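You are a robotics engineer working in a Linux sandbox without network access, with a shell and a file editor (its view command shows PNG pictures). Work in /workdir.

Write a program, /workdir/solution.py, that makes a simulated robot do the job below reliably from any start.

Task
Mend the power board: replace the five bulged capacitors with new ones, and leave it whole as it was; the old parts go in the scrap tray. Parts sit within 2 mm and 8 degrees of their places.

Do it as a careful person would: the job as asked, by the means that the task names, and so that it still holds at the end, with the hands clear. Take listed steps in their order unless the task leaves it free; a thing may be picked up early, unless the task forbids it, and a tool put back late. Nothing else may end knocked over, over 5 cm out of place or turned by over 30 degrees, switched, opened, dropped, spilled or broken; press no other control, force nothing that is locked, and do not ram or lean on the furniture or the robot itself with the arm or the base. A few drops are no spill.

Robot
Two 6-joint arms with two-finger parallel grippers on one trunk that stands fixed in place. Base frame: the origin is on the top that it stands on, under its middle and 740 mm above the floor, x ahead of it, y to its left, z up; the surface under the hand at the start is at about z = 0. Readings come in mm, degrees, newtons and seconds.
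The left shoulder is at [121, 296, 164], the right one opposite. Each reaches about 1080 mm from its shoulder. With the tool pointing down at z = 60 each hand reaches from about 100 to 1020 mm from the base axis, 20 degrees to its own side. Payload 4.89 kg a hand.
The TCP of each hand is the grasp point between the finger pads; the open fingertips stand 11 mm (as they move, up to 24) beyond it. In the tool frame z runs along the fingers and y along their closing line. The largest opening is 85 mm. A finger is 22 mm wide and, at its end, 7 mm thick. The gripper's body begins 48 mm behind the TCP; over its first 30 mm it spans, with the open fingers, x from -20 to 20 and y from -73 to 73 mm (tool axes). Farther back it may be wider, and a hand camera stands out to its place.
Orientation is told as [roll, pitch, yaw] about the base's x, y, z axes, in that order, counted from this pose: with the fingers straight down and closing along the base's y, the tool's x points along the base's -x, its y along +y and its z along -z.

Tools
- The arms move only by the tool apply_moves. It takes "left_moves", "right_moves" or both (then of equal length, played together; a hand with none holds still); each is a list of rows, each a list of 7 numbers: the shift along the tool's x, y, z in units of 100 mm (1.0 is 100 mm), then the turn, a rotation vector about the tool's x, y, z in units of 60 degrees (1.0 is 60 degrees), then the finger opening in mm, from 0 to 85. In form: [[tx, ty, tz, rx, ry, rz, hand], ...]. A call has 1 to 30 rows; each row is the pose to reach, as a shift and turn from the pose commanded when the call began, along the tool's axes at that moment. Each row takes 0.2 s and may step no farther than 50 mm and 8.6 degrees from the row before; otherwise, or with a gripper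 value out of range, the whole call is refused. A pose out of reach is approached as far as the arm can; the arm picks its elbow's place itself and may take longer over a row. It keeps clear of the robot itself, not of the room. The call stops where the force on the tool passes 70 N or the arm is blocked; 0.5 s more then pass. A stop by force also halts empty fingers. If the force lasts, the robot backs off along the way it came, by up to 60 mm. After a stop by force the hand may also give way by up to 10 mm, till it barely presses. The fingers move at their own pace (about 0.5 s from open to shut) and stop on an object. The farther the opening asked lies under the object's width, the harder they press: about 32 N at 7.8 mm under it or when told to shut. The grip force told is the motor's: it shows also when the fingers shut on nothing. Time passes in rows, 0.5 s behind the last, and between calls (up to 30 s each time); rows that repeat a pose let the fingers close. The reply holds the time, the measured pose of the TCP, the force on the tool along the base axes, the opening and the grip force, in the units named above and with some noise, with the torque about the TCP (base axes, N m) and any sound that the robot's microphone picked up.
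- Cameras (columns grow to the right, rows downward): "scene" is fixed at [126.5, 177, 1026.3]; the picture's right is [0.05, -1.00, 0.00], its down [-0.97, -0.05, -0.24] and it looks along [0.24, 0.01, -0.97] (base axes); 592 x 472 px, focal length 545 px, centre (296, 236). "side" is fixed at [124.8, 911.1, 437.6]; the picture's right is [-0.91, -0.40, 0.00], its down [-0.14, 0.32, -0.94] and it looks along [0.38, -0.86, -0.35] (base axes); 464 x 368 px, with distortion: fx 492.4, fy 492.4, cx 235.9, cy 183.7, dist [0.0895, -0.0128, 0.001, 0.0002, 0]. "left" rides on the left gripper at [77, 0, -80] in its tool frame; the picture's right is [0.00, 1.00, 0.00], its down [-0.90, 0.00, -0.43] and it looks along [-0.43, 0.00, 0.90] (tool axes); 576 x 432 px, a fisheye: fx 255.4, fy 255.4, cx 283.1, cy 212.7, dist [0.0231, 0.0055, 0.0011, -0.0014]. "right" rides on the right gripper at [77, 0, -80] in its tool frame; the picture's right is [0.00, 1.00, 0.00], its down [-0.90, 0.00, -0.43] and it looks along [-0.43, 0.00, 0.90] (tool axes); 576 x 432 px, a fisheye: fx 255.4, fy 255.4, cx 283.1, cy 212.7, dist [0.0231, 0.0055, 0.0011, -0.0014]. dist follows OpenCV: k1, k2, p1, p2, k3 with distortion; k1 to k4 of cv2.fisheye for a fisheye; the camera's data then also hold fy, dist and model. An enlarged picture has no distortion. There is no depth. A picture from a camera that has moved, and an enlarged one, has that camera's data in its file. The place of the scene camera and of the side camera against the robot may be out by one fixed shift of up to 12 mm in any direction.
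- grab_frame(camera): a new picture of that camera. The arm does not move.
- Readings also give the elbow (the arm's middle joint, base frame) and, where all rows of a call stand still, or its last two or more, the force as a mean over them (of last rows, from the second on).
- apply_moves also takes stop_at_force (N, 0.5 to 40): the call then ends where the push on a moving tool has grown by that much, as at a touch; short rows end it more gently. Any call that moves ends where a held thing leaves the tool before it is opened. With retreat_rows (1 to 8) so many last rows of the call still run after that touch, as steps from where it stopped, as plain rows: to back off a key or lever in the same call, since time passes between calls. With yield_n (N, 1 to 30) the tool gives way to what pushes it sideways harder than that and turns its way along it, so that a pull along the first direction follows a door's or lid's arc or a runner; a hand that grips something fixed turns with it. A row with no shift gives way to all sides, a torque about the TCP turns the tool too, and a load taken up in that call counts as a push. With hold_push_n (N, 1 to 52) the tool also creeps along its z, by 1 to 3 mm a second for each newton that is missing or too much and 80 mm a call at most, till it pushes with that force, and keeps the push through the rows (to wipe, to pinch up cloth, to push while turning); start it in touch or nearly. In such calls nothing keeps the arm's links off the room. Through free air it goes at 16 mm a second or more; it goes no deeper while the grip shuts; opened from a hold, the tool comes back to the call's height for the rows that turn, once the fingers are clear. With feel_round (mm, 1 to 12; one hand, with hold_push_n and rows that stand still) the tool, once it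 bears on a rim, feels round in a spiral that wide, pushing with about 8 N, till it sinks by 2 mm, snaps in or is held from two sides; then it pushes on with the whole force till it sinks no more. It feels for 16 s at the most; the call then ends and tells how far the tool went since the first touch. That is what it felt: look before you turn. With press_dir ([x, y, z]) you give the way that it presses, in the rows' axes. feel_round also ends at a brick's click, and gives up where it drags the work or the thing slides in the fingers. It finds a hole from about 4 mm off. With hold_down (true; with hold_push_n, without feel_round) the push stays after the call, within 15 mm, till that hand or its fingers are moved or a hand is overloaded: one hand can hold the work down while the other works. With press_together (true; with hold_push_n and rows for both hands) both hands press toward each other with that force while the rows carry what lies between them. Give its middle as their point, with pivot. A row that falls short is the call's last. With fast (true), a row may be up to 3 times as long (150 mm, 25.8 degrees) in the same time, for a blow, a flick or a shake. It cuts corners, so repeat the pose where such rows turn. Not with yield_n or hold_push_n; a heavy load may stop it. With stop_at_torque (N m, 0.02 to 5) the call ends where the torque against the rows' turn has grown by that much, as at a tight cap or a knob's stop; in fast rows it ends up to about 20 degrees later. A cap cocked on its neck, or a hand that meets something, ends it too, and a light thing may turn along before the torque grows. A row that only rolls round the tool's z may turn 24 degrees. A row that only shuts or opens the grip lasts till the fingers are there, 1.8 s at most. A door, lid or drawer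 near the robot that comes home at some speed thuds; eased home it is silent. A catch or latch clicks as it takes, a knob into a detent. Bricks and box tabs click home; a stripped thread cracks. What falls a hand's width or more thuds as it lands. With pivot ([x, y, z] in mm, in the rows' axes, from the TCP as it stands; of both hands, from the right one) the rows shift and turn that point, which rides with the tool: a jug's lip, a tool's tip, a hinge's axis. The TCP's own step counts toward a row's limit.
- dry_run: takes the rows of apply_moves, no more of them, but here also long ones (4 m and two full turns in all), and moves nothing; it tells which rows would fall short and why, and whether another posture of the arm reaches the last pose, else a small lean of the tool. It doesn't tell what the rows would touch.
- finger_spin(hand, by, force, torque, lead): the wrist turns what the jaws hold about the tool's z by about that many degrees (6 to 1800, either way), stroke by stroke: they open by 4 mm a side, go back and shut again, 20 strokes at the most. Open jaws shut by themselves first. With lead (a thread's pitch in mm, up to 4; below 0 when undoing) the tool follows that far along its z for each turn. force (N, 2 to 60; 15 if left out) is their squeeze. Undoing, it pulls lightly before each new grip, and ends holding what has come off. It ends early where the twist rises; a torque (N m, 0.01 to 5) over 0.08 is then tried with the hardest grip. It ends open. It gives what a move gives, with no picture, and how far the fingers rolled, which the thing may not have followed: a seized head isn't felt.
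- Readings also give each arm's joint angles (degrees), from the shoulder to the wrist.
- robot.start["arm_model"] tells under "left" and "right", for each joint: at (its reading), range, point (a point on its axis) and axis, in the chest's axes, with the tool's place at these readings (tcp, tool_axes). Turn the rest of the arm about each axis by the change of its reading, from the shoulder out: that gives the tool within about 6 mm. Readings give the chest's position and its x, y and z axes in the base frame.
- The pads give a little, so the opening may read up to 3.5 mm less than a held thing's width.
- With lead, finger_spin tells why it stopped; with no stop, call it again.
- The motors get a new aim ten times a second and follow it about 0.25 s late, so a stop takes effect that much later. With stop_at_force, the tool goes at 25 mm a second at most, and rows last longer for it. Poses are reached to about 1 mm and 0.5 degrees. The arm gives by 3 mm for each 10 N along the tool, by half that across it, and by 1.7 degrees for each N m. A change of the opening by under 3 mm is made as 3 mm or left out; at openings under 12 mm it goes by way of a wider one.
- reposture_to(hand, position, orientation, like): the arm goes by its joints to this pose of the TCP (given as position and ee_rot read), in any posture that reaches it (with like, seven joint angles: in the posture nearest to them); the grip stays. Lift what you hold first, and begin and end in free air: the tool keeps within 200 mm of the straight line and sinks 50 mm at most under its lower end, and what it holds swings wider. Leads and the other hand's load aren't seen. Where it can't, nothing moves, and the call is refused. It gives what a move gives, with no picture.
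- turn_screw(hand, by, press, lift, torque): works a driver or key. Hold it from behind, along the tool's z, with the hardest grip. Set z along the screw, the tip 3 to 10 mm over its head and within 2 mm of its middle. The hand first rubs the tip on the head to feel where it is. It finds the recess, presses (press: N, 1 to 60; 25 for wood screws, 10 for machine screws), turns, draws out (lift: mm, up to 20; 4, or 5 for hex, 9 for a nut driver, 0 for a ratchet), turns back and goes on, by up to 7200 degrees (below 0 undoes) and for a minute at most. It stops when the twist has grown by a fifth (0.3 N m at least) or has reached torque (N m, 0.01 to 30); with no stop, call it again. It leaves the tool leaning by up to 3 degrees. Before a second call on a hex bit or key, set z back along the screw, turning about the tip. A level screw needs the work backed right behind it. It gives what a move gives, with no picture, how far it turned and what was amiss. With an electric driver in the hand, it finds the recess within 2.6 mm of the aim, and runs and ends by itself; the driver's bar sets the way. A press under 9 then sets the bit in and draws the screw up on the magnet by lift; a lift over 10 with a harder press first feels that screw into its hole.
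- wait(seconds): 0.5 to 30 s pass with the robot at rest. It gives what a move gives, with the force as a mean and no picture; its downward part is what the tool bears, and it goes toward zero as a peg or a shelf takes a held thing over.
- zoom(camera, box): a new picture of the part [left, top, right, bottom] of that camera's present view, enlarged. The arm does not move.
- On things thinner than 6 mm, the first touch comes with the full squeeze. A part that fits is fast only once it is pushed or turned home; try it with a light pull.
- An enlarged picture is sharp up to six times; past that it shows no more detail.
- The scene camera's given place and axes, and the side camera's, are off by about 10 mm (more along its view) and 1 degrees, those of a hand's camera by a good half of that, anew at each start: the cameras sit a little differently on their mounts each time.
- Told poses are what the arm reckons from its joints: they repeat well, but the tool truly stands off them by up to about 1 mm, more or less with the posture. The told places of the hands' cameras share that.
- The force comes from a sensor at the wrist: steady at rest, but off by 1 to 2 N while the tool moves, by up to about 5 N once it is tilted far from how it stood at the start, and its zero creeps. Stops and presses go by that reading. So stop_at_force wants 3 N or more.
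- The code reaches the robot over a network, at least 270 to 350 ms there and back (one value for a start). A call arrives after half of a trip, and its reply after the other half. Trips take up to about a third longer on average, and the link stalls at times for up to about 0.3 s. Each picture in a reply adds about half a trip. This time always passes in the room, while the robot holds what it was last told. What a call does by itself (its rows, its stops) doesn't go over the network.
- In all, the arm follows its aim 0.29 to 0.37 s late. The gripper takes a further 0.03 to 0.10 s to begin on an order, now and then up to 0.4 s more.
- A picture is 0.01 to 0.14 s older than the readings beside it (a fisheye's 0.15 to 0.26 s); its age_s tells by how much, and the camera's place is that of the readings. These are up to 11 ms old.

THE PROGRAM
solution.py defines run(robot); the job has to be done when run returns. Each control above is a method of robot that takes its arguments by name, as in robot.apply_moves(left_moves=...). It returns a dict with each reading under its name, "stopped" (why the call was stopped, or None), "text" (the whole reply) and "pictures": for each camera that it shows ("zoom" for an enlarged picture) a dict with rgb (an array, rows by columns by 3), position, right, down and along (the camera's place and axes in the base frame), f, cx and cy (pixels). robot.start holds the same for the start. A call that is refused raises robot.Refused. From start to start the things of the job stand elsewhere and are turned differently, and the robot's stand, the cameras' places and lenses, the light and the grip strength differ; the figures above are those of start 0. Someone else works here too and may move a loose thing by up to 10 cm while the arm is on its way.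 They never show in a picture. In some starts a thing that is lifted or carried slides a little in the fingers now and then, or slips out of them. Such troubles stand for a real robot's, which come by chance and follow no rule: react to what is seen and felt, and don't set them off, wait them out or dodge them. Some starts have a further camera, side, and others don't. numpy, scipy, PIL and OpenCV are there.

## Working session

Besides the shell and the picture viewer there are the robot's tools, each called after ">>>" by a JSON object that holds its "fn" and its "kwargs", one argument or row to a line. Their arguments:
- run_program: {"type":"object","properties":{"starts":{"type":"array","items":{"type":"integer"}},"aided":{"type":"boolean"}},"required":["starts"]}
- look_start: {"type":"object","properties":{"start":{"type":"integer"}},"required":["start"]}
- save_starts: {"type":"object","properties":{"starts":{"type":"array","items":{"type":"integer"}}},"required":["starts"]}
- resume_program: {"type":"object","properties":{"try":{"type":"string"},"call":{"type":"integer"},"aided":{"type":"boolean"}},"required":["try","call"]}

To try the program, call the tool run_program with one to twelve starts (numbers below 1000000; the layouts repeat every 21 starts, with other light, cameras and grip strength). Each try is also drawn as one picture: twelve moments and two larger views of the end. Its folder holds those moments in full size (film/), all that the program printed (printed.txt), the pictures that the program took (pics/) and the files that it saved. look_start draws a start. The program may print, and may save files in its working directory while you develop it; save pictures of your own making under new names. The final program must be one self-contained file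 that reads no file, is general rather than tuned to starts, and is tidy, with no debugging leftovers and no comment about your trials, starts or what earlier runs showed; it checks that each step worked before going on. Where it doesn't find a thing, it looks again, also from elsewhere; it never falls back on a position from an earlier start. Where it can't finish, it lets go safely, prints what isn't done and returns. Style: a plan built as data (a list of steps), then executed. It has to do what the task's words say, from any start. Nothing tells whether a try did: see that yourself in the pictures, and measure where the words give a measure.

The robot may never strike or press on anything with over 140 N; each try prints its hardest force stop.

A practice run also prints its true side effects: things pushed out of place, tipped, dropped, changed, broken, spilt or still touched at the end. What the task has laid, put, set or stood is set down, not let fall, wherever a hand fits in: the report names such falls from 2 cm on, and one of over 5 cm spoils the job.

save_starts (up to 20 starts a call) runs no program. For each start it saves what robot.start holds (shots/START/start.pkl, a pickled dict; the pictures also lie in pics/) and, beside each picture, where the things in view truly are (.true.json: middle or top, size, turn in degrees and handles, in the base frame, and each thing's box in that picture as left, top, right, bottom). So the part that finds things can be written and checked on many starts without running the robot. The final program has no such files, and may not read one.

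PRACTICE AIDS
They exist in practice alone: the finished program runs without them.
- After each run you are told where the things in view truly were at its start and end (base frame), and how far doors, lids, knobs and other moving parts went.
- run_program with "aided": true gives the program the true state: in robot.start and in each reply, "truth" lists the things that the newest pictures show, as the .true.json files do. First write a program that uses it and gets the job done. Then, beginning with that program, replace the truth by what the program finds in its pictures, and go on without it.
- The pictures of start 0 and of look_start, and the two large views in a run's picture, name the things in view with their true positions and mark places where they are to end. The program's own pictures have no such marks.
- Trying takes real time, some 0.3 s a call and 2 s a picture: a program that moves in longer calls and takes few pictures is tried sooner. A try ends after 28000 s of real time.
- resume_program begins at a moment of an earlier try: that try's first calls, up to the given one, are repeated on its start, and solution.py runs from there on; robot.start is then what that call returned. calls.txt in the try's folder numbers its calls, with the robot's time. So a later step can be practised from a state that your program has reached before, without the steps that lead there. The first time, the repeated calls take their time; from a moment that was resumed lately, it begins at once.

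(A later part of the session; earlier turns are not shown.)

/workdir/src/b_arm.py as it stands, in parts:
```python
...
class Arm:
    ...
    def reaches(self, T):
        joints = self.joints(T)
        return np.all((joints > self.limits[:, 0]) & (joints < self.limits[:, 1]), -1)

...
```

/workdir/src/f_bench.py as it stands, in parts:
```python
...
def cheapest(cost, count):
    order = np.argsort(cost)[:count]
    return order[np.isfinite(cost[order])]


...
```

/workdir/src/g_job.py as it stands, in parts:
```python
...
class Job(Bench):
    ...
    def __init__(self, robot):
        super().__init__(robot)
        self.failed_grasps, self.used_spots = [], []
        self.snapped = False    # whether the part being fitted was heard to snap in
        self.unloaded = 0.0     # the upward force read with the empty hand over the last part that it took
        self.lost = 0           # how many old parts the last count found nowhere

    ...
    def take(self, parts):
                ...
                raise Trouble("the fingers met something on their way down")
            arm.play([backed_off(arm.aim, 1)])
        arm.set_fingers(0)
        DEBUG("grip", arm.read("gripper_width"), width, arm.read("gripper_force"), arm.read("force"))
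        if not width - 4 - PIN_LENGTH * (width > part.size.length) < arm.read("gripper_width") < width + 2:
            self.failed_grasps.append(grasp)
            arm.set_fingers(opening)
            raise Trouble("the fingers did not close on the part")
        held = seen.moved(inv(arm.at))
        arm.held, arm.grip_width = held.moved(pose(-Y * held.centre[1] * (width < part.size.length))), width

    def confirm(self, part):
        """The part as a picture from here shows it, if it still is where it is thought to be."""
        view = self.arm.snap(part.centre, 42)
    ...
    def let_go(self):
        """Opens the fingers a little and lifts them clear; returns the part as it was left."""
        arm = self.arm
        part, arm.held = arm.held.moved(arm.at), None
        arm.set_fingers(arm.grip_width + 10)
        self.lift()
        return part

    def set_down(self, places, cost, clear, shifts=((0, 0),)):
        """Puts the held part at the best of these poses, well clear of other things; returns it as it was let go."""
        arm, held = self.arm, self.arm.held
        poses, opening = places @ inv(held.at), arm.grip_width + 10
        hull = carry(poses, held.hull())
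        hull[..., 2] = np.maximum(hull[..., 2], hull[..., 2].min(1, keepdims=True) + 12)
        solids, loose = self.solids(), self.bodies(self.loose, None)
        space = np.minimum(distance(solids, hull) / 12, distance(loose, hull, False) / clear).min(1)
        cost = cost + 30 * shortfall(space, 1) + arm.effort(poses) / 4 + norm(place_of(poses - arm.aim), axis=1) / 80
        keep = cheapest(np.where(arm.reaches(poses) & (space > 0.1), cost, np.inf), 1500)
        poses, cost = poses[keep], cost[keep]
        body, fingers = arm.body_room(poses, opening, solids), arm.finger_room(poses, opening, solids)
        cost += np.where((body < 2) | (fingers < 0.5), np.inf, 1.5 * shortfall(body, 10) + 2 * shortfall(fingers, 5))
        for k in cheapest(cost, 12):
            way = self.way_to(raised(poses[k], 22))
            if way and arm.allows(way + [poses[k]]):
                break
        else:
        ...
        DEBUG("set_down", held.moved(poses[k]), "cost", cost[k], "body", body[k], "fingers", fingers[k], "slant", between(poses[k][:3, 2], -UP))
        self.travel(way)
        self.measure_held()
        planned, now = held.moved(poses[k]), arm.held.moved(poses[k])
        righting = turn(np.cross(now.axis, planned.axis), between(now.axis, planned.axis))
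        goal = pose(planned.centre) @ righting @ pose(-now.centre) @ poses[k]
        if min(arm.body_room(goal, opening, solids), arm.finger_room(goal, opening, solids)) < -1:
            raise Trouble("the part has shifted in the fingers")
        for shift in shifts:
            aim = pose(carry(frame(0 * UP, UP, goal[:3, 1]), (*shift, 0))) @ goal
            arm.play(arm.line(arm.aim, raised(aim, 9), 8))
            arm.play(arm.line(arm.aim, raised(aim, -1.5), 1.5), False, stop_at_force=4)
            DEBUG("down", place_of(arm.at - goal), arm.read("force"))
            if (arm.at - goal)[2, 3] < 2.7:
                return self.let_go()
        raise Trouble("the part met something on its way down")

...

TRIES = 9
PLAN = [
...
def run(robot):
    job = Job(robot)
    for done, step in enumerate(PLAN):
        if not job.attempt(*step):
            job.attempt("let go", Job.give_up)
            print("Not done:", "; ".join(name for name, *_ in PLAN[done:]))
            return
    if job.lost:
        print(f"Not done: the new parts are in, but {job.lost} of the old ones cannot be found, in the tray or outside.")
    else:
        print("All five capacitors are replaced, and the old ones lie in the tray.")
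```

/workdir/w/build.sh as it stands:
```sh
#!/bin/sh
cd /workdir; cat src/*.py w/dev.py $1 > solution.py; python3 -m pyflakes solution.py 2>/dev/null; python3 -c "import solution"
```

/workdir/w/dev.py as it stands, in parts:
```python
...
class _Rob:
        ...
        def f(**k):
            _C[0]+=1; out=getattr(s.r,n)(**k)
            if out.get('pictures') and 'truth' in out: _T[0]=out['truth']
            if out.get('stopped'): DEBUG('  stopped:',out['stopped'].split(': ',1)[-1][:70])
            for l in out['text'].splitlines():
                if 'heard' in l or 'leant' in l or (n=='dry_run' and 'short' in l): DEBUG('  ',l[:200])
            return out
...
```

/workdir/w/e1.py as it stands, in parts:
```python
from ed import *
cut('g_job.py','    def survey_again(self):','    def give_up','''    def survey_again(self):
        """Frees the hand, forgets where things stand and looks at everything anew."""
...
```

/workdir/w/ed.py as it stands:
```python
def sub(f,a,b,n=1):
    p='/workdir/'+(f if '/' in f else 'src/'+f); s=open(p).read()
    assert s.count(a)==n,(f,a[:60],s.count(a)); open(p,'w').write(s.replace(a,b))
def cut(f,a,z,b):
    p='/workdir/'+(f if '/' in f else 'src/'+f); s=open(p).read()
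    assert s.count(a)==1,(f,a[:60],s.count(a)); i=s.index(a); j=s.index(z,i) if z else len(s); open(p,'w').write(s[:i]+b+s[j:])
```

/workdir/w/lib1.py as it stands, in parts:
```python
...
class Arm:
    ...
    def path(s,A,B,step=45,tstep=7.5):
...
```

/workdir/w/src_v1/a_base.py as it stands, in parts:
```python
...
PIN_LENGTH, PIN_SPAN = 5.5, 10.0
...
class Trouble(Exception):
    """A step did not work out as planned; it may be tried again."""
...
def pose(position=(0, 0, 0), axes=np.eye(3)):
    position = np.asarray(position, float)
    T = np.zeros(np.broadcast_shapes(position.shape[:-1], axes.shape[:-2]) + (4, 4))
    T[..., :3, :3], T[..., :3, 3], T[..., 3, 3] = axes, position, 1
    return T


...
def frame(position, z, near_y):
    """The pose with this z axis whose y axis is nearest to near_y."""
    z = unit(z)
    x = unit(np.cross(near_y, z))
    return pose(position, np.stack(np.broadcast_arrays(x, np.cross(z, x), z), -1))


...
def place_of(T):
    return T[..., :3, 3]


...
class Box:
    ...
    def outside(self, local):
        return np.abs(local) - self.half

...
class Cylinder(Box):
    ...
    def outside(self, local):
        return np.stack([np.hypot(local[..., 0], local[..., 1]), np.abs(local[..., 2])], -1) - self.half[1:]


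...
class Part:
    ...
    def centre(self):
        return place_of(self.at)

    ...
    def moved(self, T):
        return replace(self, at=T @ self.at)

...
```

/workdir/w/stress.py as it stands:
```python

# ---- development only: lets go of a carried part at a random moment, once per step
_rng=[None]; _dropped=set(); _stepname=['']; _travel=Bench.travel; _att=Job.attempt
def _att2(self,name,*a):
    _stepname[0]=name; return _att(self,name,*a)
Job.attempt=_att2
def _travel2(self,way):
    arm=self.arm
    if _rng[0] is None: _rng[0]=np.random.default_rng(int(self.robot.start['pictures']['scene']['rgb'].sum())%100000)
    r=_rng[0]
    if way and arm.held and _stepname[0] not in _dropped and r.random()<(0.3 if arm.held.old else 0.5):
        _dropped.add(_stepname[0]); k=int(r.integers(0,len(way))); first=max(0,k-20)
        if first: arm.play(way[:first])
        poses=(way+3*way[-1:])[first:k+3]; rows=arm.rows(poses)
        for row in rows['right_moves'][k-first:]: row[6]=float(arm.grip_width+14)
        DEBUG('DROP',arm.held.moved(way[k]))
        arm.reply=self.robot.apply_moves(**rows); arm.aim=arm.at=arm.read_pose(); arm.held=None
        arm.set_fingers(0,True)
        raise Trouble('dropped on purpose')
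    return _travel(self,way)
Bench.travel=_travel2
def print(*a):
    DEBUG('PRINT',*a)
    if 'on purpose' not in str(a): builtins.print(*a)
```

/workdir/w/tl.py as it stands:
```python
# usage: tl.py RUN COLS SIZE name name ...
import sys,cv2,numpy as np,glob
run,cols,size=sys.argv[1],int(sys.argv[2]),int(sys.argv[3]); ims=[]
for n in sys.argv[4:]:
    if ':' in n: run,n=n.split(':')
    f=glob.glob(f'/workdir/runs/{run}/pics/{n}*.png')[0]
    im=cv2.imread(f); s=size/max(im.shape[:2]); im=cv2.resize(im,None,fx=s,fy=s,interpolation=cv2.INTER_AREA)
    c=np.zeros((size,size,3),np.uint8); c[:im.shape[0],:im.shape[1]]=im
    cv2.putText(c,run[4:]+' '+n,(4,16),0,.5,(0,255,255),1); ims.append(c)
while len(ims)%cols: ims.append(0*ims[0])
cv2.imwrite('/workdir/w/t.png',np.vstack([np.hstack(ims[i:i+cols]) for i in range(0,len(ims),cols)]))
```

```bash
cd /workdir && python3 - <<'E'
import sys; sys.path.insert(0,'w')
from ed import *
sub('g_job.py','''        held = seen.moved(inv(arm.at))
        arm.held, arm.grip_width = held.moved(pose(-Y * held.centre[1] * (width < part.size.length))), width
''','''        held = seen.moved(inv(arm.at))
        if width < part.size.length:        # the pads centre the can and square it up
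            held.at = frame(held.centre * (1, 0, 1), held.axis * (1, 0, 1), held.at[:3, 1])
        arm.held, arm.grip_width = held, width
''')
sub('g_job.py','''        for shift in shifts:
            aim =''','''        down = PIN_LENGTH / 2       # it is down below this height, or a pin's length lower than at another try
        for shift in shifts:
            aim =''')
sub('g_job.py','''            if (arm.at - goal)[2, 3] < 2.7:
                return self.let_go()
''','''            height = (arm.at - goal)[2, 3]
            if height < down:
                return self.let_go()
            down = max(down, height - PIN_LENGTH + 1.5)
''')
sub('g_job.py','TRIES = 9','TRIES = 12')
sub('g_job.py','''but {job.lost} of the old ones cannot be found, in the tray or outside.")''','''but {job.lost} of the old ones cannot be found anywhere.")''')
import glob,json,numpy as np
for r in ('033_start121','032_start109'):
    fs=[f for f in sorted(glob.glob(f'runs/{r}/pics/*.json')) if '/000_' not in f]
    names=[f.split('/')[-1][:-5] for f in fs]
    for i,n in enumerate(names):
        if 'right' in n and 'right' in names[i+1] and i>20: print(r,names[i-5:i+1])
E
sh w/build.sh
```

```text
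033_start121 ['145_right', '148_zoom', '156_zoom', '164_right', '168_zoom', '175_right']
033_start121 ['148_zoom', '156_zoom', '164_right', '168_zoom', '175_right', '179_right']
033_start121 ['156_zoom', '164_right', '168_zoom', '175_right', '179_right', '182_right']
033_start121 ['397_zoom', '400_zoom', '408_zoom', '414_zoom', '420_zoom', '427_right']
032_start109 ['219_zoom', '221_zoom', '222_zoom', '225_zoom', '231_zoom', '235_right']
032_start109 ['469_zoom', '472_zoom', '479_zoom', '485_zoom', '492_zoom', '498_right']
```

```bash
cd /workdir && python3 w/tl.py 033_start121 4 340 400 408 414 420 032_start109:472 479 485 492
```

```text
(no output)
```

View /workdir/w/t.png

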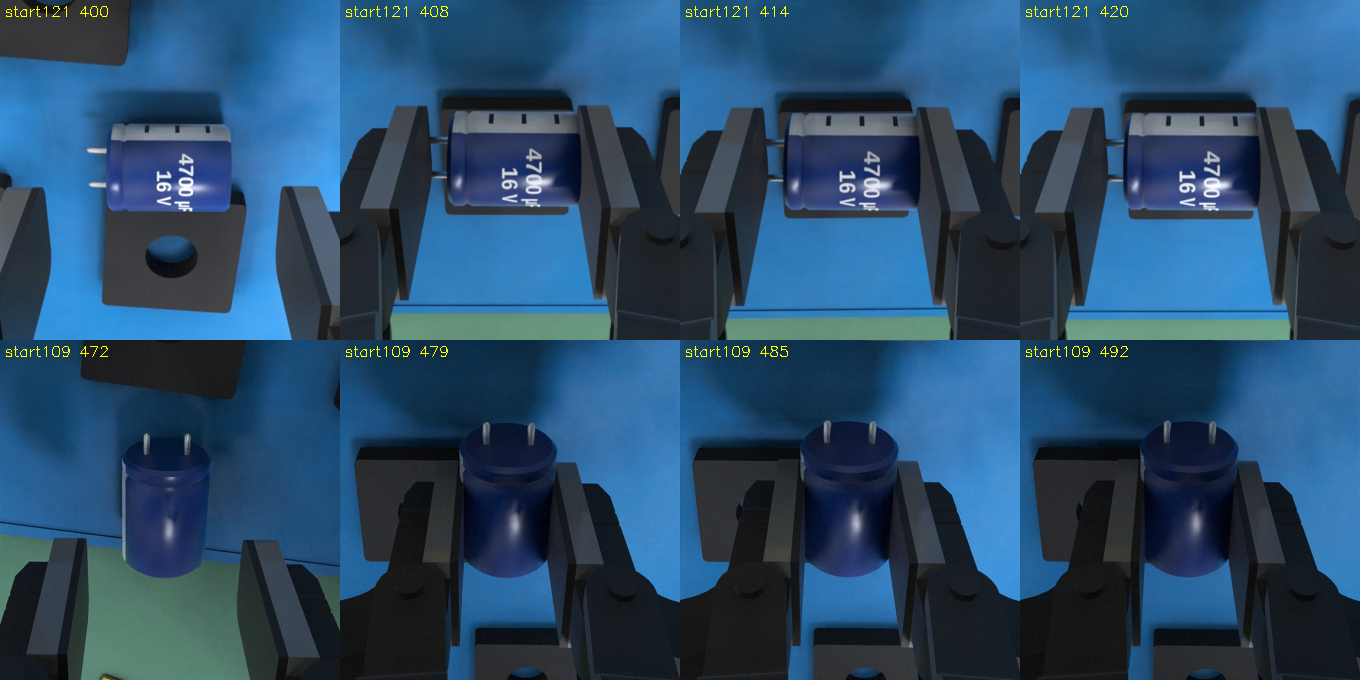

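```bash
cd /workdir && python3 - <<'E'
import sys; sys.path.insert(0,'w')
from ed import *
sub('g_job.py','self.failed_grasps, self.used_spots = [], []','self.failed_grasps, self.failed_spots, self.used_spots = [], [], []')
sub('g_job.py','''        keep = cheapest(np.where(arm.reaches(poses) & (space > 0.1)''','''        cost += sum(40 * (norm(place_of(places) - spot, axis=1) < 35) for spot in self.failed_spots)
        keep = cheapest(np.where(arm.reaches(poses) & (space > 0.1)''')
sub('g_job.py','''        raise Trouble("the part met something on its way down")''','''        self.failed_spots.append(planned.centre)
        raise Trouble("the part met something on its way down")''')
E
sed -i 's/(0.3 if arm.held.old else 0.5)/(0.55 if arm.held.old else 0.5)/' w/stress.py; sh w/build.sh w/stress.py; awk 'length>120 && !/DEBUG|LOG/ {print FILENAME": "FNR}' src/*.py
```

```text
(no output)
```

>>> {"fn": "run_program", "kwargs": {
  "starts": [22,23,26,30,31,36,37,25],
  "aided": true
}}

```text
start 22: the program ran to its end; ended at 1288 s after 673 calls; force stops 0; side effects: rc old2 was dropped, not set down; picture: runs/041_start22/film.png
truly, at the start (base frame, mm): new capacitor middle [514.0, 155.0, 15.0], turned 55.0 degrees; new capacitor middle [482.0, 290.0, 19.0], turned -89.0 degrees; new capacitor middle [419.0, 190.0, 18.0], turned 180.0 degrees; new capacitor middle [259.0, 207.0, 15.0], turned 92.0 degrees; new capacitor middle [347.0, 247.0, 24.0], turned 0.0 degrees; bulged capacitor middle [382.0, 8.0, 35.0], turned -90.0 degrees; bulged capacitor middle [322.0, 8.0, 35.0], turned -90.0 degrees; bulged capacitor middle [390.0, -52.0, 30.0], turned -90.0 degrees; bulged capacitor middle [342.0, -52.0, 30.0], turned -90.0 degrees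; bulged capacitor middle [312.0, -98.0, 30.0], turned -90.0 degrees; scrap top [350.0, -236.0, 8.0], turned -90.0 degrees; recap leaflet middle [634.0, 2.0, 133.0], turned -92.0 degrees; microfibre cloth middle [335.0, 462.0, 15.0], its own corners [[419.0, 430.0, 9.0], [357.0, 485.0, 1.0], [215.0, 510.0, 1.0], [357.0, 359.0, 1.0]], 26% lying open; scrap tray middle [350.0, -236.0, 17.0], turned -90.0 degrees; power board middle [350.0, -14.0, 37.0], turned -90.0 degrees; recap kit mat middle [350.0, -14.0, 6.0], turned -90.0 degrees
truly, at the end (base frame, mm): new capacitor middle [383.0, 9.0, 35.0], turned -90.0 degrees; new capacitor middle [323.0, 9.0, 35.0], turned -90.0 degrees; new capacitor middle [391.0, -51.0, 30.0], turned -90.0 degrees; new capacitor middle [313.0, -97.0, 30.0], turned -90.0 degrees; new capacitor middle [343.0, -51.0, 30.0], turned -90.0 degrees; bulged capacitor middle [336.0, -255.0, 23.0], turned -153.0 degrees; bulged capacitor middle [401.0, -255.0, 23.0], turned 180.0 degrees; bulged capacitor middle [342.0, -189.0, 19.0], turned -170.0 degrees; bulged capacitor middle [309.0, -216.0, 19.0], turned -116.0 degrees; bulged capacitor middle [409.0, -201.0, 19.0], turned -60.0 degrees; scrap top [351.0, -235.0, 8.0], turned -90.0 degrees; power board middle [351.0, -13.0, 37.0], turned -90.0 degrees; recap kit mat middle [351.0, -13.0, 6.0], turned -90.0 degrees; recap leaflet middle [634.0, 2.0, 133.0], turned -92.0 degrees; scrap tray middle [351.0, -235.0, 17.0], turned -90.0 degrees
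All five capacitors are replaced, and the old ones lie in the tray.
END clock 1287.6 cpu 159 calls 673 pics 160

start 23: the program ran to its end; ended at 1668 s after 969 calls; force stops 0; side effects: rc new1 on the floor; picture: runs/041_start23/film.png
truly, at the start (base frame, mm): new capacitor middle [491.0, -14.0, 19.0], turned 39.0 degrees; new capacitor middle [265.0, 90.0, 19.0], turned 103.0 degrees; new capacitor middle [473.0, 224.0, 15.0], turned -81.0 degrees; new capacitor middle [321.0, 243.0, 15.0], turned -141.0 degrees; new capacitor middle [362.0, 253.0, 15.0], turned 91.0 degrees; bulged capacitor middle [382.0, -42.0, 35.0], turned -90.0 degrees; bulged capacitor middle [322.0, -42.0, 35.0], turned -90.0 degrees; bulged capacitor middle [390.0, -102.0, 30.0], turned -90.0 degrees; bulged capacitor middle [342.0, -102.0, 30.0], turned -90.0 degrees; bulged capacitor middle [312.0, -148.0, 30.0], turned -90.0 degrees; scrap top [350.0, -286.0, 8.0], turned -90.0 degrees; recap leaflet middle [611.0, -159.0, 133.0], turned -89.0 degrees; scrap tray middle [350.0, -286.0, 17.0], turned -90.0 degrees; power board middle [350.0, -64.0, 37.0], turned -90.0 degrees; recap kit mat middle [350.0, -64.0, 6.0], turned -90.0 degrees
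truly, at the end (base frame, mm): new capacitor middle [382.0, -41.0, 35.0], turned -90.0 degrees; new capacitor middle [-158.0, -304.0, -725.0], turned 148.0 degrees; new capacitor middle [473.0, 224.0, 15.0], turned -34.0 degrees; new capacitor middle [321.0, 243.0, 15.0], turned -141.0 degrees; new capacitor middle [362.0, 253.0, 15.0], turned 90.0 degrees; bulged capacitor middle [352.0, -312.0, 23.0], turned -120.0 degrees; bulged capacitor middle [387.0, -259.0, 23.0], turned -150.0 degrees; bulged capacitor middle [303.0, -253.0, 19.0], turned -1.0 degrees; bulged capacitor middle [409.0, -313.0, 19.0], turned -60.0 degrees; bulged capacitor middle [292.0, -310.0, 19.0], turned -76.0 degrees; scrap top [350.0, -286.0, 8.0], turned -90.0 degrees; power board middle [350.0, -64.0, 37.0], turned -90.0 degrees; recap kit mat middle [350.0, -64.0, 6.0], turned -90.0 degrees; recap leaflet middle [611.0, -159.0, 133.0], turned -89.0 degrees; scrap tray middle [350.0, -286.0, 17.0], turned -90.0 degrees; microfibre cloth middle [335.0, 412.0, 15.0], its own corners [[419.0, 380.0, 9.0], [357.0, 435.0, 1.0], [215.0, 460.0, 1.0], [357.0, 309.0, 1.0]], 26% lying open
fit a new C2: no large new part is in sight
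fit a new C2: no large new part is in sight
fit a new C2: no large new part is in sight
fit a new C2: no large new part is in sight
fit a new C2: no large new part is in sight
fit a new C2: no large new part is in sight
fit a new C2: no large new part is in sight
fit a new C2: no large new part is in sight
fit a new C2: no large new part is in sight
fit a new C2: no large new part is in sight
fit a new C2: no large new part is in sight
fit a new C2: no large new part is in sight
Not done: fit a new C2; fit a new C3; fit a new C4; fit a new C5; check the new C1 once more; check the new C2 once more; check the new C3 once more; check the new C4 once more; withdraw
END clock 1667.9 cpu 252 calls 969 pics 292

start 26: the program ran to its end; ended at 1536 s after 798 calls; force stops 0; side effects: rc old2 was dropped, not set down; picture: runs/041_start26/film.png
truly, at the start (base frame, mm): new capacitor middle [462.0, 247.0, 19.0], turned 74.0 degrees; new capacitor middle [251.0, 223.0, 19.0], turned -21.0 degrees; new capacitor middle [509.0, 308.0, 11.0], turned 112.0 degrees; new capacitor middle [235.0, 431.0, 11.0], turned -22.0 degrees; new capacitor middle [264.0, 344.0, 20.0], turned 170.0 degrees; bulged capacitor middle [382.0, 108.0, 35.0], turned -90.0 degrees; bulged capacitor middle [322.0, 108.0, 35.0], turned -90.0 degrees; bulged capacitor middle [390.0, 48.0, 30.0], turned -90.0 degrees; bulged capacitor middle [342.0, 48.0, 30.0], turned -90.0 degrees; bulged capacitor middle [312.0, 2.0, 30.0], turned -90.0 degrees; scrap top [350.0, -136.0, 8.0], turned -90.0 degrees; recap leaflet middle [627.0, 45.0, 133.0], turned -92.0 degrees; power board middle [350.0, 86.0, 37.0], turned -90.0 degrees; recap kit mat middle [350.0, 86.0, 6.0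], turned -90.0 degrees; scrap tray middle [350.0, -136.0, 17.0], turned -90.0 degrees; microfibre cloth middle [335.0, 562.0, 15.0], its own corners [[419.0, 530.0, 9.0], [357.0, 585.0, 1.0], [215.0, 610.0, 1.0], [357.0, 459.0, 1.0]], 26% lying open
truly, at the end (base frame, mm): new capacitor middle [323.0, 109.0, 35.0], turned -90.0 degrees; new capacitor middle [383.0, 109.0, 35.0], turned -90.0 degrees; new capacitor middle [343.0, 49.0, 30.0], turned -90.0 degrees; new capacitor middle [314.0, 3.0, 30.0], turned -90.0 degrees; new capacitor middle [391.0, 49.0, 30.0], turned -90.0 degrees; bulged capacitor middle [306.0, -158.0, 23.0], turned -60.0 degrees; bulged capacitor middle [365.0, -161.0, 23.0], turned 30.0 degrees; bulged capacitor middle [416.0, -112.0, 19.0], turned -115.0 degrees; bulged capacitor middle [317.0, -86.0, 19.0], turned 71.0 degrees; bulged capacitor middle [357.0, -245.0, 13.0], turned -180.0 degrees; scrap top [351.0, -135.0, 8.0], turned -90.0 degrees; power board middle [351.0, 87.0, 37.0], turned -90.0 degrees; recap kit mat middle [351.0, 87.0, 6.0], turned -90.0 degrees; scrap tray middle [351.0, -135.0, 17.0], turned -90.0 degrees; recap leaflet middle [627.0, 45.0, 133.0], turned -92.0 degrees
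fit a new C2: the part slipped out of the fingers
fit a new C2: a part is not where it was
fit a new C5: the part slipped out of the fingers
Not done: the new parts are in, but 1 of the old ones cannot be found anywhere.
END clock 1535.4 cpu 198 calls 798 pics 201

start 30: the program ran to its end; ended at 1239 s after 688 calls; force stops 0; side effects: rc old4 was dropped, not set down; rc old0 was dropped, not set down; rc old2 was dropped, not set down; picture: runs/041_start30/film.png
truly, at the start (base frame, mm): new capacitor middle [452.0, 142.0, 19.0], turned 83.0 degrees; new capacitor middle [179.0, 321.0, 15.0], turned -59.0 degrees; new capacitor middle [190.0, 196.0, 11.0], turned 72.0 degrees; new capacitor middle [218.0, 320.0, 15.0], turned -38.0 degrees; new capacitor middle [310.0, 298.0, 22.0], turned -89.0 degrees; bulged capacitor middle [382.0, 58.0, 35.0], turned -90.0 degrees; bulged capacitor middle [322.0, 58.0, 35.0], turned -90.0 degrees; bulged capacitor middle [390.0, -2.0, 30.0], turned -90.0 degrees; bulged capacitor middle [342.0, -2.0, 30.0], turned -90.0 degrees; bulged capacitor middle [312.0, -48.0, 30.0], turned -90.0 degrees; scrap top [350.0, -186.0, 8.0], turned -90.0 degrees; recap leaflet middle [639.0, 60.0, 133.0], turned -90.0 degrees; microfibre cloth middle [335.0, 512.0, 15.0], its own corners [[419.0, 480.0, 9.0], [357.0, 535.0, 1.0], [215.0, 560.0, 1.0], [357.0, 409.0, 1.0]], 26% lying open; power board middle [350.0, 36.0, 37.0], turned -90.0 degrees; recap kit mat middle [350.0, 36.0, 6.0], turned -90.0 degrees; scrap tray middle [350.0, -186.0, 17.0], turned -90.0 degrees
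truly, at the end (base frame, mm): new capacitor middle [383.0, 60.0, 35.0], turned -90.0 degrees; new capacitor middle [323.0, 60.0, 35.0], turned -90.0 degrees; new capacitor middle [344.0, -1.0, 30.0], turned -90.0 degrees; new capacitor middle [314.0, -47.0, 30.0], turned -90.0 degrees; new capacitor middle [392.0, -1.0, 30.0], turned -90.0 degrees; bulged capacitor middle [289.0, -175.0, 23.0], turned -21.0 degrees; bulged capacitor middle [381.0, -232.0, 28.0], turned -135.0 degrees; bulged capacitor middle [367.0, -131.0, 19.0], turned 91.0 degrees; bulged capacitor middle [278.0, -136.0, 19.0], turned 143.0 degrees; bulged capacitor middle [427.0, -231.0, 19.0], turned -48.0 degrees; scrap top [351.0, -185.0, 8.0], turned -90.0 degrees; power board middle [351.0, 37.0, 37.0], turned -90.0 degrees; recap kit mat middle [351.0, 37.0, 6.0], turned -90.0 degrees; scrap tray middle [351.0, -185.0, 17.0], turned -90.0 degrees; recap leaflet middle [639.0, 60.0, 133.0], turned -90.0 degrees
All five capacitors are replaced, and the old ones lie in the tray.
END clock 1239.2 cpu 162 calls 688 pics 172

start 31: the program ran to its end; ended at 1419 s after 739 calls; force stops 0; side effects: none; picture: runs/041_start31/film.png
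truly, at the start (base frame, mm): new capacitor middle [509.0, 220.0, 15.0], turned -51.0 degrees; new capacitor middle [511.0, 280.0, 15.0], turned -113.0 degrees; new capacitor middle [226.0, 292.0, 15.0], turned 75.0 degrees; new capacitor middle [325.0, 200.0, 15.0], turned -170.0 degrees; new capacitor middle [316.0, 259.0, 20.0], turned -15.0 degrees; bulged capacitor middle [382.0, 8.0, 35.0], turned -90.0 degrees; bulged capacitor middle [322.0, 8.0, 35.0], turned -90.0 degrees; bulged capacitor middle [390.0, -52.0, 30.0], turned -90.0 degrees; bulged capacitor middle [342.0, -52.0, 30.0], turned -90.0 degrees; bulged capacitor middle [312.0, -98.0, 30.0], turned -90.0 degrees; scrap top [350.0, -236.0, 8.0], turned -90.0 degrees; recap leaflet middle [639.0, 10.0, 133.0], turned -90.0 degrees; scrap tray middle [350.0, -236.0, 17.0], turned -90.0 degrees; microfibre cloth middle [335.0, 462.0, 15.0], its own corners [[419.0, 430.0, 9.0], [357.0, 485.0, 1.0], [215.0, 510.0, 1.0], [357.0, 359.0, 1.0]], 26% lying open; power board middle [350.0, -14.0, 37.0], turned -90.0 degrees; recap kit mat middle [350.0, -14.0, 6.0], turned -90.0 degrees
truly, at the end (base frame, mm): new capacitor middle [383.0, 9.0, 35.0], turned -90.0 degrees; new capacitor middle [323.0, 9.0, 35.0], turned -90.0 degrees; new capacitor middle [343.0, -51.0, 30.0], turned -90.0 degrees; new capacitor middle [313.0, -97.0, 30.0], turned -90.0 degrees; new capacitor middle [391.0, -51.0, 30.0], turned -90.0 degrees; bulged capacitor middle [317.0, -270.0, 23.0], turned 0.0 degrees; bulged capacitor middle [350.0, -216.0, 23.0], turned -179.0 degrees; bulged capacitor middle [395.0, -232.0, 19.0], turned 123.0 degrees; bulged capacitor middle [422.0, -262.0, 19.0], turned -82.0 degrees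; bulged capacitor middle [291.0, -221.0, 19.0], turned -150.0 degrees; scrap top [351.0, -236.0, 8.0], turned -90.0 degrees; power board middle [351.0, -13.0, 37.0], turned -90.0 degrees; recap kit mat middle [351.0, -13.0, 6.0], turned -90.0 degrees; recap leaflet middle [639.0, 10.0, 133.0], turned -90.0 degrees; scrap tray middle [351.0, -236.0, 17.0], turned -90.0 degrees
fit a new C2: the part slipped out of the fingers
All five capacitors are replaced, and the old ones lie in the tray.
END clock 1418.9 cpu 196 calls 739 pics 179

start 36: the program ran to its end; ended at 1380 s after 805 calls; force stops 0; side effects: rc old2 was dropped, not set down; picture: runs/041_start36/film.png
truly, at the start (base frame, mm): new capacitor middle [462.0, 146.0, 22.0], turned -5.0 degrees; new capacitor middle [355.0, 388.0, 19.0], turned -175.0 degrees; new capacitor middle [421.0, 357.0, 15.0], turned 70.0 degrees; new capacitor middle [190.0, 433.0, 11.0], turned -7.0 degrees; new capacitor middle [285.0, 320.0, 22.0], turned 180.0 degrees; bulged capacitor middle [332.0, 108.0, 35.0], turned -90.0 degrees; bulged capacitor middle [272.0, 108.0, 35.0], turned -90.0 degrees; bulged capacitor middle [340.0, 48.0, 30.0], turned -90.0 degrees; bulged capacitor middle [292.0, 48.0, 30.0], turned -90.0 degrees; bulged capacitor middle [262.0, 2.0, 30.0], turned -90.0 degrees; scrap top [300.0, -136.0, 8.0], turned -90.0 degrees; recap leaflet middle [576.0, 97.0, 133.0], turned -89.0 degrees; power board middle [300.0, 86.0, 37.0], turned -90.0 degrees; recap kit mat middle [300.0, 86.0, 6.0], turned -90.0 degrees; scrap tray middle [300.0, -136.0, 17.0], turned -90.0 degrees; microfibre cloth middle [285.0, 562.0, 15.0], its own corners [[369.0, 530.0, 9.0],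 [307.0, 585.0, 1.0], [165.0, 610.0, 1.0], [307.0, 459.0, 1.0]], 26% lying open
truly, at the end (base frame, mm): new capacitor middle [462.0, 146.0, 22.0], turned -5.0 degrees; new capacitor middle [355.0, 388.0, 19.0], turned -175.0 degrees; new capacitor middle [421.0, 357.0, 15.0], turned -75.0 degrees; new capacitor middle [190.0, 433.0, 11.0], turned -7.0 degrees; new capacitor middle [285.0, 320.0, 22.0], turned 180.0 degrees; bulged capacitor middle [332.0, 108.0, 35.0], turned -90.0 degrees; bulged capacitor middle [272.0, 108.0, 35.0], turned -90.0 degrees; bulged capacitor middle [328.0, 23.0, 29.0], turned 127.0 degrees; bulged capacitor middle [270.0, -170.0, 19.0], turned -61.0 degrees; bulged capacitor middle [238.0, -109.0, 19.0], turned 75.0 degrees; scrap top [300.0, -136.0, 8.0], turned -90.0 degrees; power board middle [300.0, 86.0, 37.0], turned -90.0 degrees; recap kit mat middle [300.0, 86.0, 6.0], turned -90.0 degrees; recap leaflet middle [576.0, 97.0, 133.0], turned -89.0 degrees; scrap tray middle [300.0, -136.0, 17.0], turned -90.0 degrees
put the old C3 in the tray: no part can be gripped where it lies
put the old C3 in the tray: no part can be gripped where it lies
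put the old C3 in the tray: no part can be gripped where it lies
put the old C3 in the tray: no part can be gripped where it lies
put the old C3 in the tray: no part can be gripped where it lies
put the old C3 in the tray: no part can be gripped where it lies
put the old C3 in the tray: no part can be gripped where it lies
put the old C3 in the tray: no part can be gripped where it lies
put the old C3 in the tray: no part can be gripped where it lies
put the old C3 in the tray: no part can be gripped where it lies
put the old C3 in the tray: no part can be gripped where it lies
Not done: put the old C3 in the tray; put the old C2 in the tray; put the old C1 in the tray; count the old parts in the tray; fit a new C1; fit a new C2; fit a new C3; fit a new C4; fit a new C5; check the new C1 once more; check the new C2 once more; check the new C3 once more; check the new C4 once more; withdraw
END clock 1379.7 cpu 320 calls 805 pics 260

start 37: the program ran to its end; ended at 1526 s after 818 calls; force stops 0; side effects: none; picture: runs/041_start37/film.png
truly, at the start (base frame, mm): new capacitor middle [415.0, 119.0, 26.0], turned -177.0 degrees; new capacitor middle [426.0, 192.0, 19.0], turned 173.0 degrees; new capacitor middle [247.0, 108.0, 15.0], turned -95.0 degrees; new capacitor middle [257.0, 138.0, 18.0], turned -122.0 degrees; new capacitor middle [296.0, 105.0, 15.0], turned 15.0 degrees; bulged capacitor middle [382.0, -92.0, 35.0], turned -90.0 degrees; bulged capacitor middle [322.0, -92.0, 35.0], turned -90.0 degrees; bulged capacitor middle [390.0, -152.0, 30.0], turned -90.0 degrees; bulged capacitor middle [342.0, -152.0, 30.0], turned -90.0 degrees; bulged capacitor middle [312.0, -198.0, 30.0], turned -90.0 degrees; scrap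 top [350.0, -336.0, 8.0], turned -90.0 degrees; recap leaflet middle [620.0, -19.0, 133.0], turned -89.0 degrees; scrap tray middle [350.0, -336.0, 17.0], turned -90.0 degrees; power board middle [350.0, -114.0, 37.0], turned -90.0 degrees; microfibre cloth middle [335.0, 362.0, 15.0], its own corners [[419.0, 330.0, 9.0], [357.0, 385.0, 1.0], [215.0, 410.0, 1.0], [356.0, 259.0, 1.0]], 26% lying open
truly, at the end (base frame, mm): new capacitor middle [323.0, -91.0, 35.0], turned -90.0 degrees; new capacitor middle [383.0, -91.0, 35.0], turned -90.0 degrees; new capacitor middle [392.0, -151.0, 30.0], turned -90.0 degrees; new capacitor middle [344.0, -151.0, 30.0], turned -90.0 degrees; new capacitor middle [314.0, -197.0, 30.0], turned -90.0 degrees; bulged capacitor middle [305.0, -301.0, 23.0], turned 0.0 degrees; bulged capacitor middle [400.0, -355.0, 23.0], turned -150.0 degrees; bulged capacitor middle [370.0, -283.0, 19.0], turned -87.0 degrees; bulged capacitor middle [320.0, -338.0, 19.0], turned 130.0 degrees; bulged capacitor middle [283.0, -338.0, 19.0], turned 176.0 degrees; scrap top [351.0, -335.0, 8.0], turned -90.0 degrees; power board middle [351.0, -113.0, 37.0], turned -90.0 degrees; recap kit mat middle [351.0, -113.0, 6.0], turned -90.0 degrees; recap leaflet middle [620.0, -19.0, 133.0], turned -89.0 degrees; microfibre cloth middle [335.0, 362.0, 15.0], its own corners [[419.0, 330.0, 9.0], [357.0, 385.0, 1.0], [215.0, 410.0, 1.0], [356.0, 259.0, 1.0]], 26% lying open
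fit a new C2: the part slipped out of the fingers
fit a new C5: a part is not where it was
fit a new C5: a part is not where it was
All five capacitors are replaced, and the old ones lie in the tray.
END clock 1525.4 cpu 223 calls 818 pics 207

start 25: the program ran to its end; ended at 940 s after 549 calls; force stops 0; side effects: none; picture: runs/041_start25/film.png
truly, at the start (base frame, mm): new capacitor middle [399.0, 15.0, 19.0], turned -175.0 degrees; new capacitor middle [151.0, 240.0, 23.0], turned 171.0 degrees; new capacitor middle [341.0, 298.0, 15.0], turned 122.0 degrees; new capacitor middle [299.0, 382.0, 15.0], turned 125.0 degrees; new capacitor middle [279.0, 442.0, 11.0], turned -35.0 degrees; bulged capacitor middle [332.0, 108.0, 35.0], turned -90.0 degrees; bulged capacitor middle [272.0, 108.0, 35.0], turned -90.0 degrees; bulged capacitor middle [340.0, 48.0, 30.0], turned -90.0 degrees; bulged capacitor middle [292.0, 48.0, 30.0], turned -90.0 degrees; bulged capacitor middle [262.0, 2.0, 30.0], turned -90.0 degrees; scrap top [300.0, -136.0, 8.0], turned -90.0 degrees; recap leaflet middle [563.0, 54.0, 133.0], turned -91.0 degrees; power board middle [300.0, 86.0, 37.0], turned -90.0 degrees; recap kit mat middle [300.0, 86.0, 6.0], turned -90.0 degrees; microfibre cloth middle [285.0, 562.0, 15.0], its own corners [[369.0, 530.0, 9.0], [307.0, 585.0, 1.0], [165.0, 610.0, 1.0], [307.0, 459.0, 1.0]], 26% lying open; scrap tray middle [300.0, -136.0, 17.0], turned -90.0 degrees
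truly, at the end (base frame, mm): new capacitor middle [399.0, 15.0, 19.0], turned -175.0 degrees; new capacitor middle [151.0, 239.0, 23.0], turned 171.0 degrees; new capacitor middle [341.0, 298.0, 15.0], turned 122.0 degrees; new capacitor middle [299.0, 382.0, 15.0], turned 125.0 degrees; new capacitor middle [279.0, 442.0, 11.0], turned -35.0 degrees; bulged capacitor middle [332.0, 108.0, 35.0], turned -90.0 degrees; bulged capacitor middle [272.0, 108.0, 35.0], turned -90.0 degrees; bulged capacitor middle [340.0, 48.0, 30.0], turned -90.0 degrees; bulged capacitor middle [292.0, 48.0, 30.0], turned -90.0 degrees; bulged capacitor middle [268.0, -51.0, 15.0], turned -121.0 degrees; scrap top [300.0, -136.0, 8.0], turned -90.0 degrees; power board middle [300.0, 86.0, 37.0], turned -90.0 degrees; recap kit mat middle [300.0, 86.0, 6.0], turned -90.0 degrees; recap leaflet middle [563.0, 54.0, 133.0], turned -91.0 degrees; scrap tray middle [300.0, -136.0, 17.0], turned -90.0 degrees
put the old C5 in the tray: no part can be gripped where it lies
put the old C5 in the tray: no part can be gripped where it lies
put the old C5 in the tray: no part can be gripped where it lies
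put the old C5 in the tray: no part can be gripped where it lies
put the old C5 in the tray: no part can be gripped where it lies
put the old C5 in the tray: no part can be gripped where it lies
put the old C5 in the tray: no part can be gripped where it lies
put the old C5 in the tray: no part can be gripped where it lies
put the old C5 in the tray: no part can be gripped where it lies
put the old C5 in the tray: no part can be gripped where it lies
put the old C5 in the tray: no part can be gripped where it lies
Not done: put the old C5 in the tray; put the old C4 in the tray; put the old C3 in the tray; put the old C2 in the tray; put the old C1 in the tray; count the old parts in the tray; fit a new C1; fit a new C2; fit a new C3; fit a new C4; fit a new C5; check the new C1 once more; check the new C2 once more; check the new C3 once more; check the new C4 once more; withdraw
END clock 940.0 cpu 209 calls 549 pics 180
```

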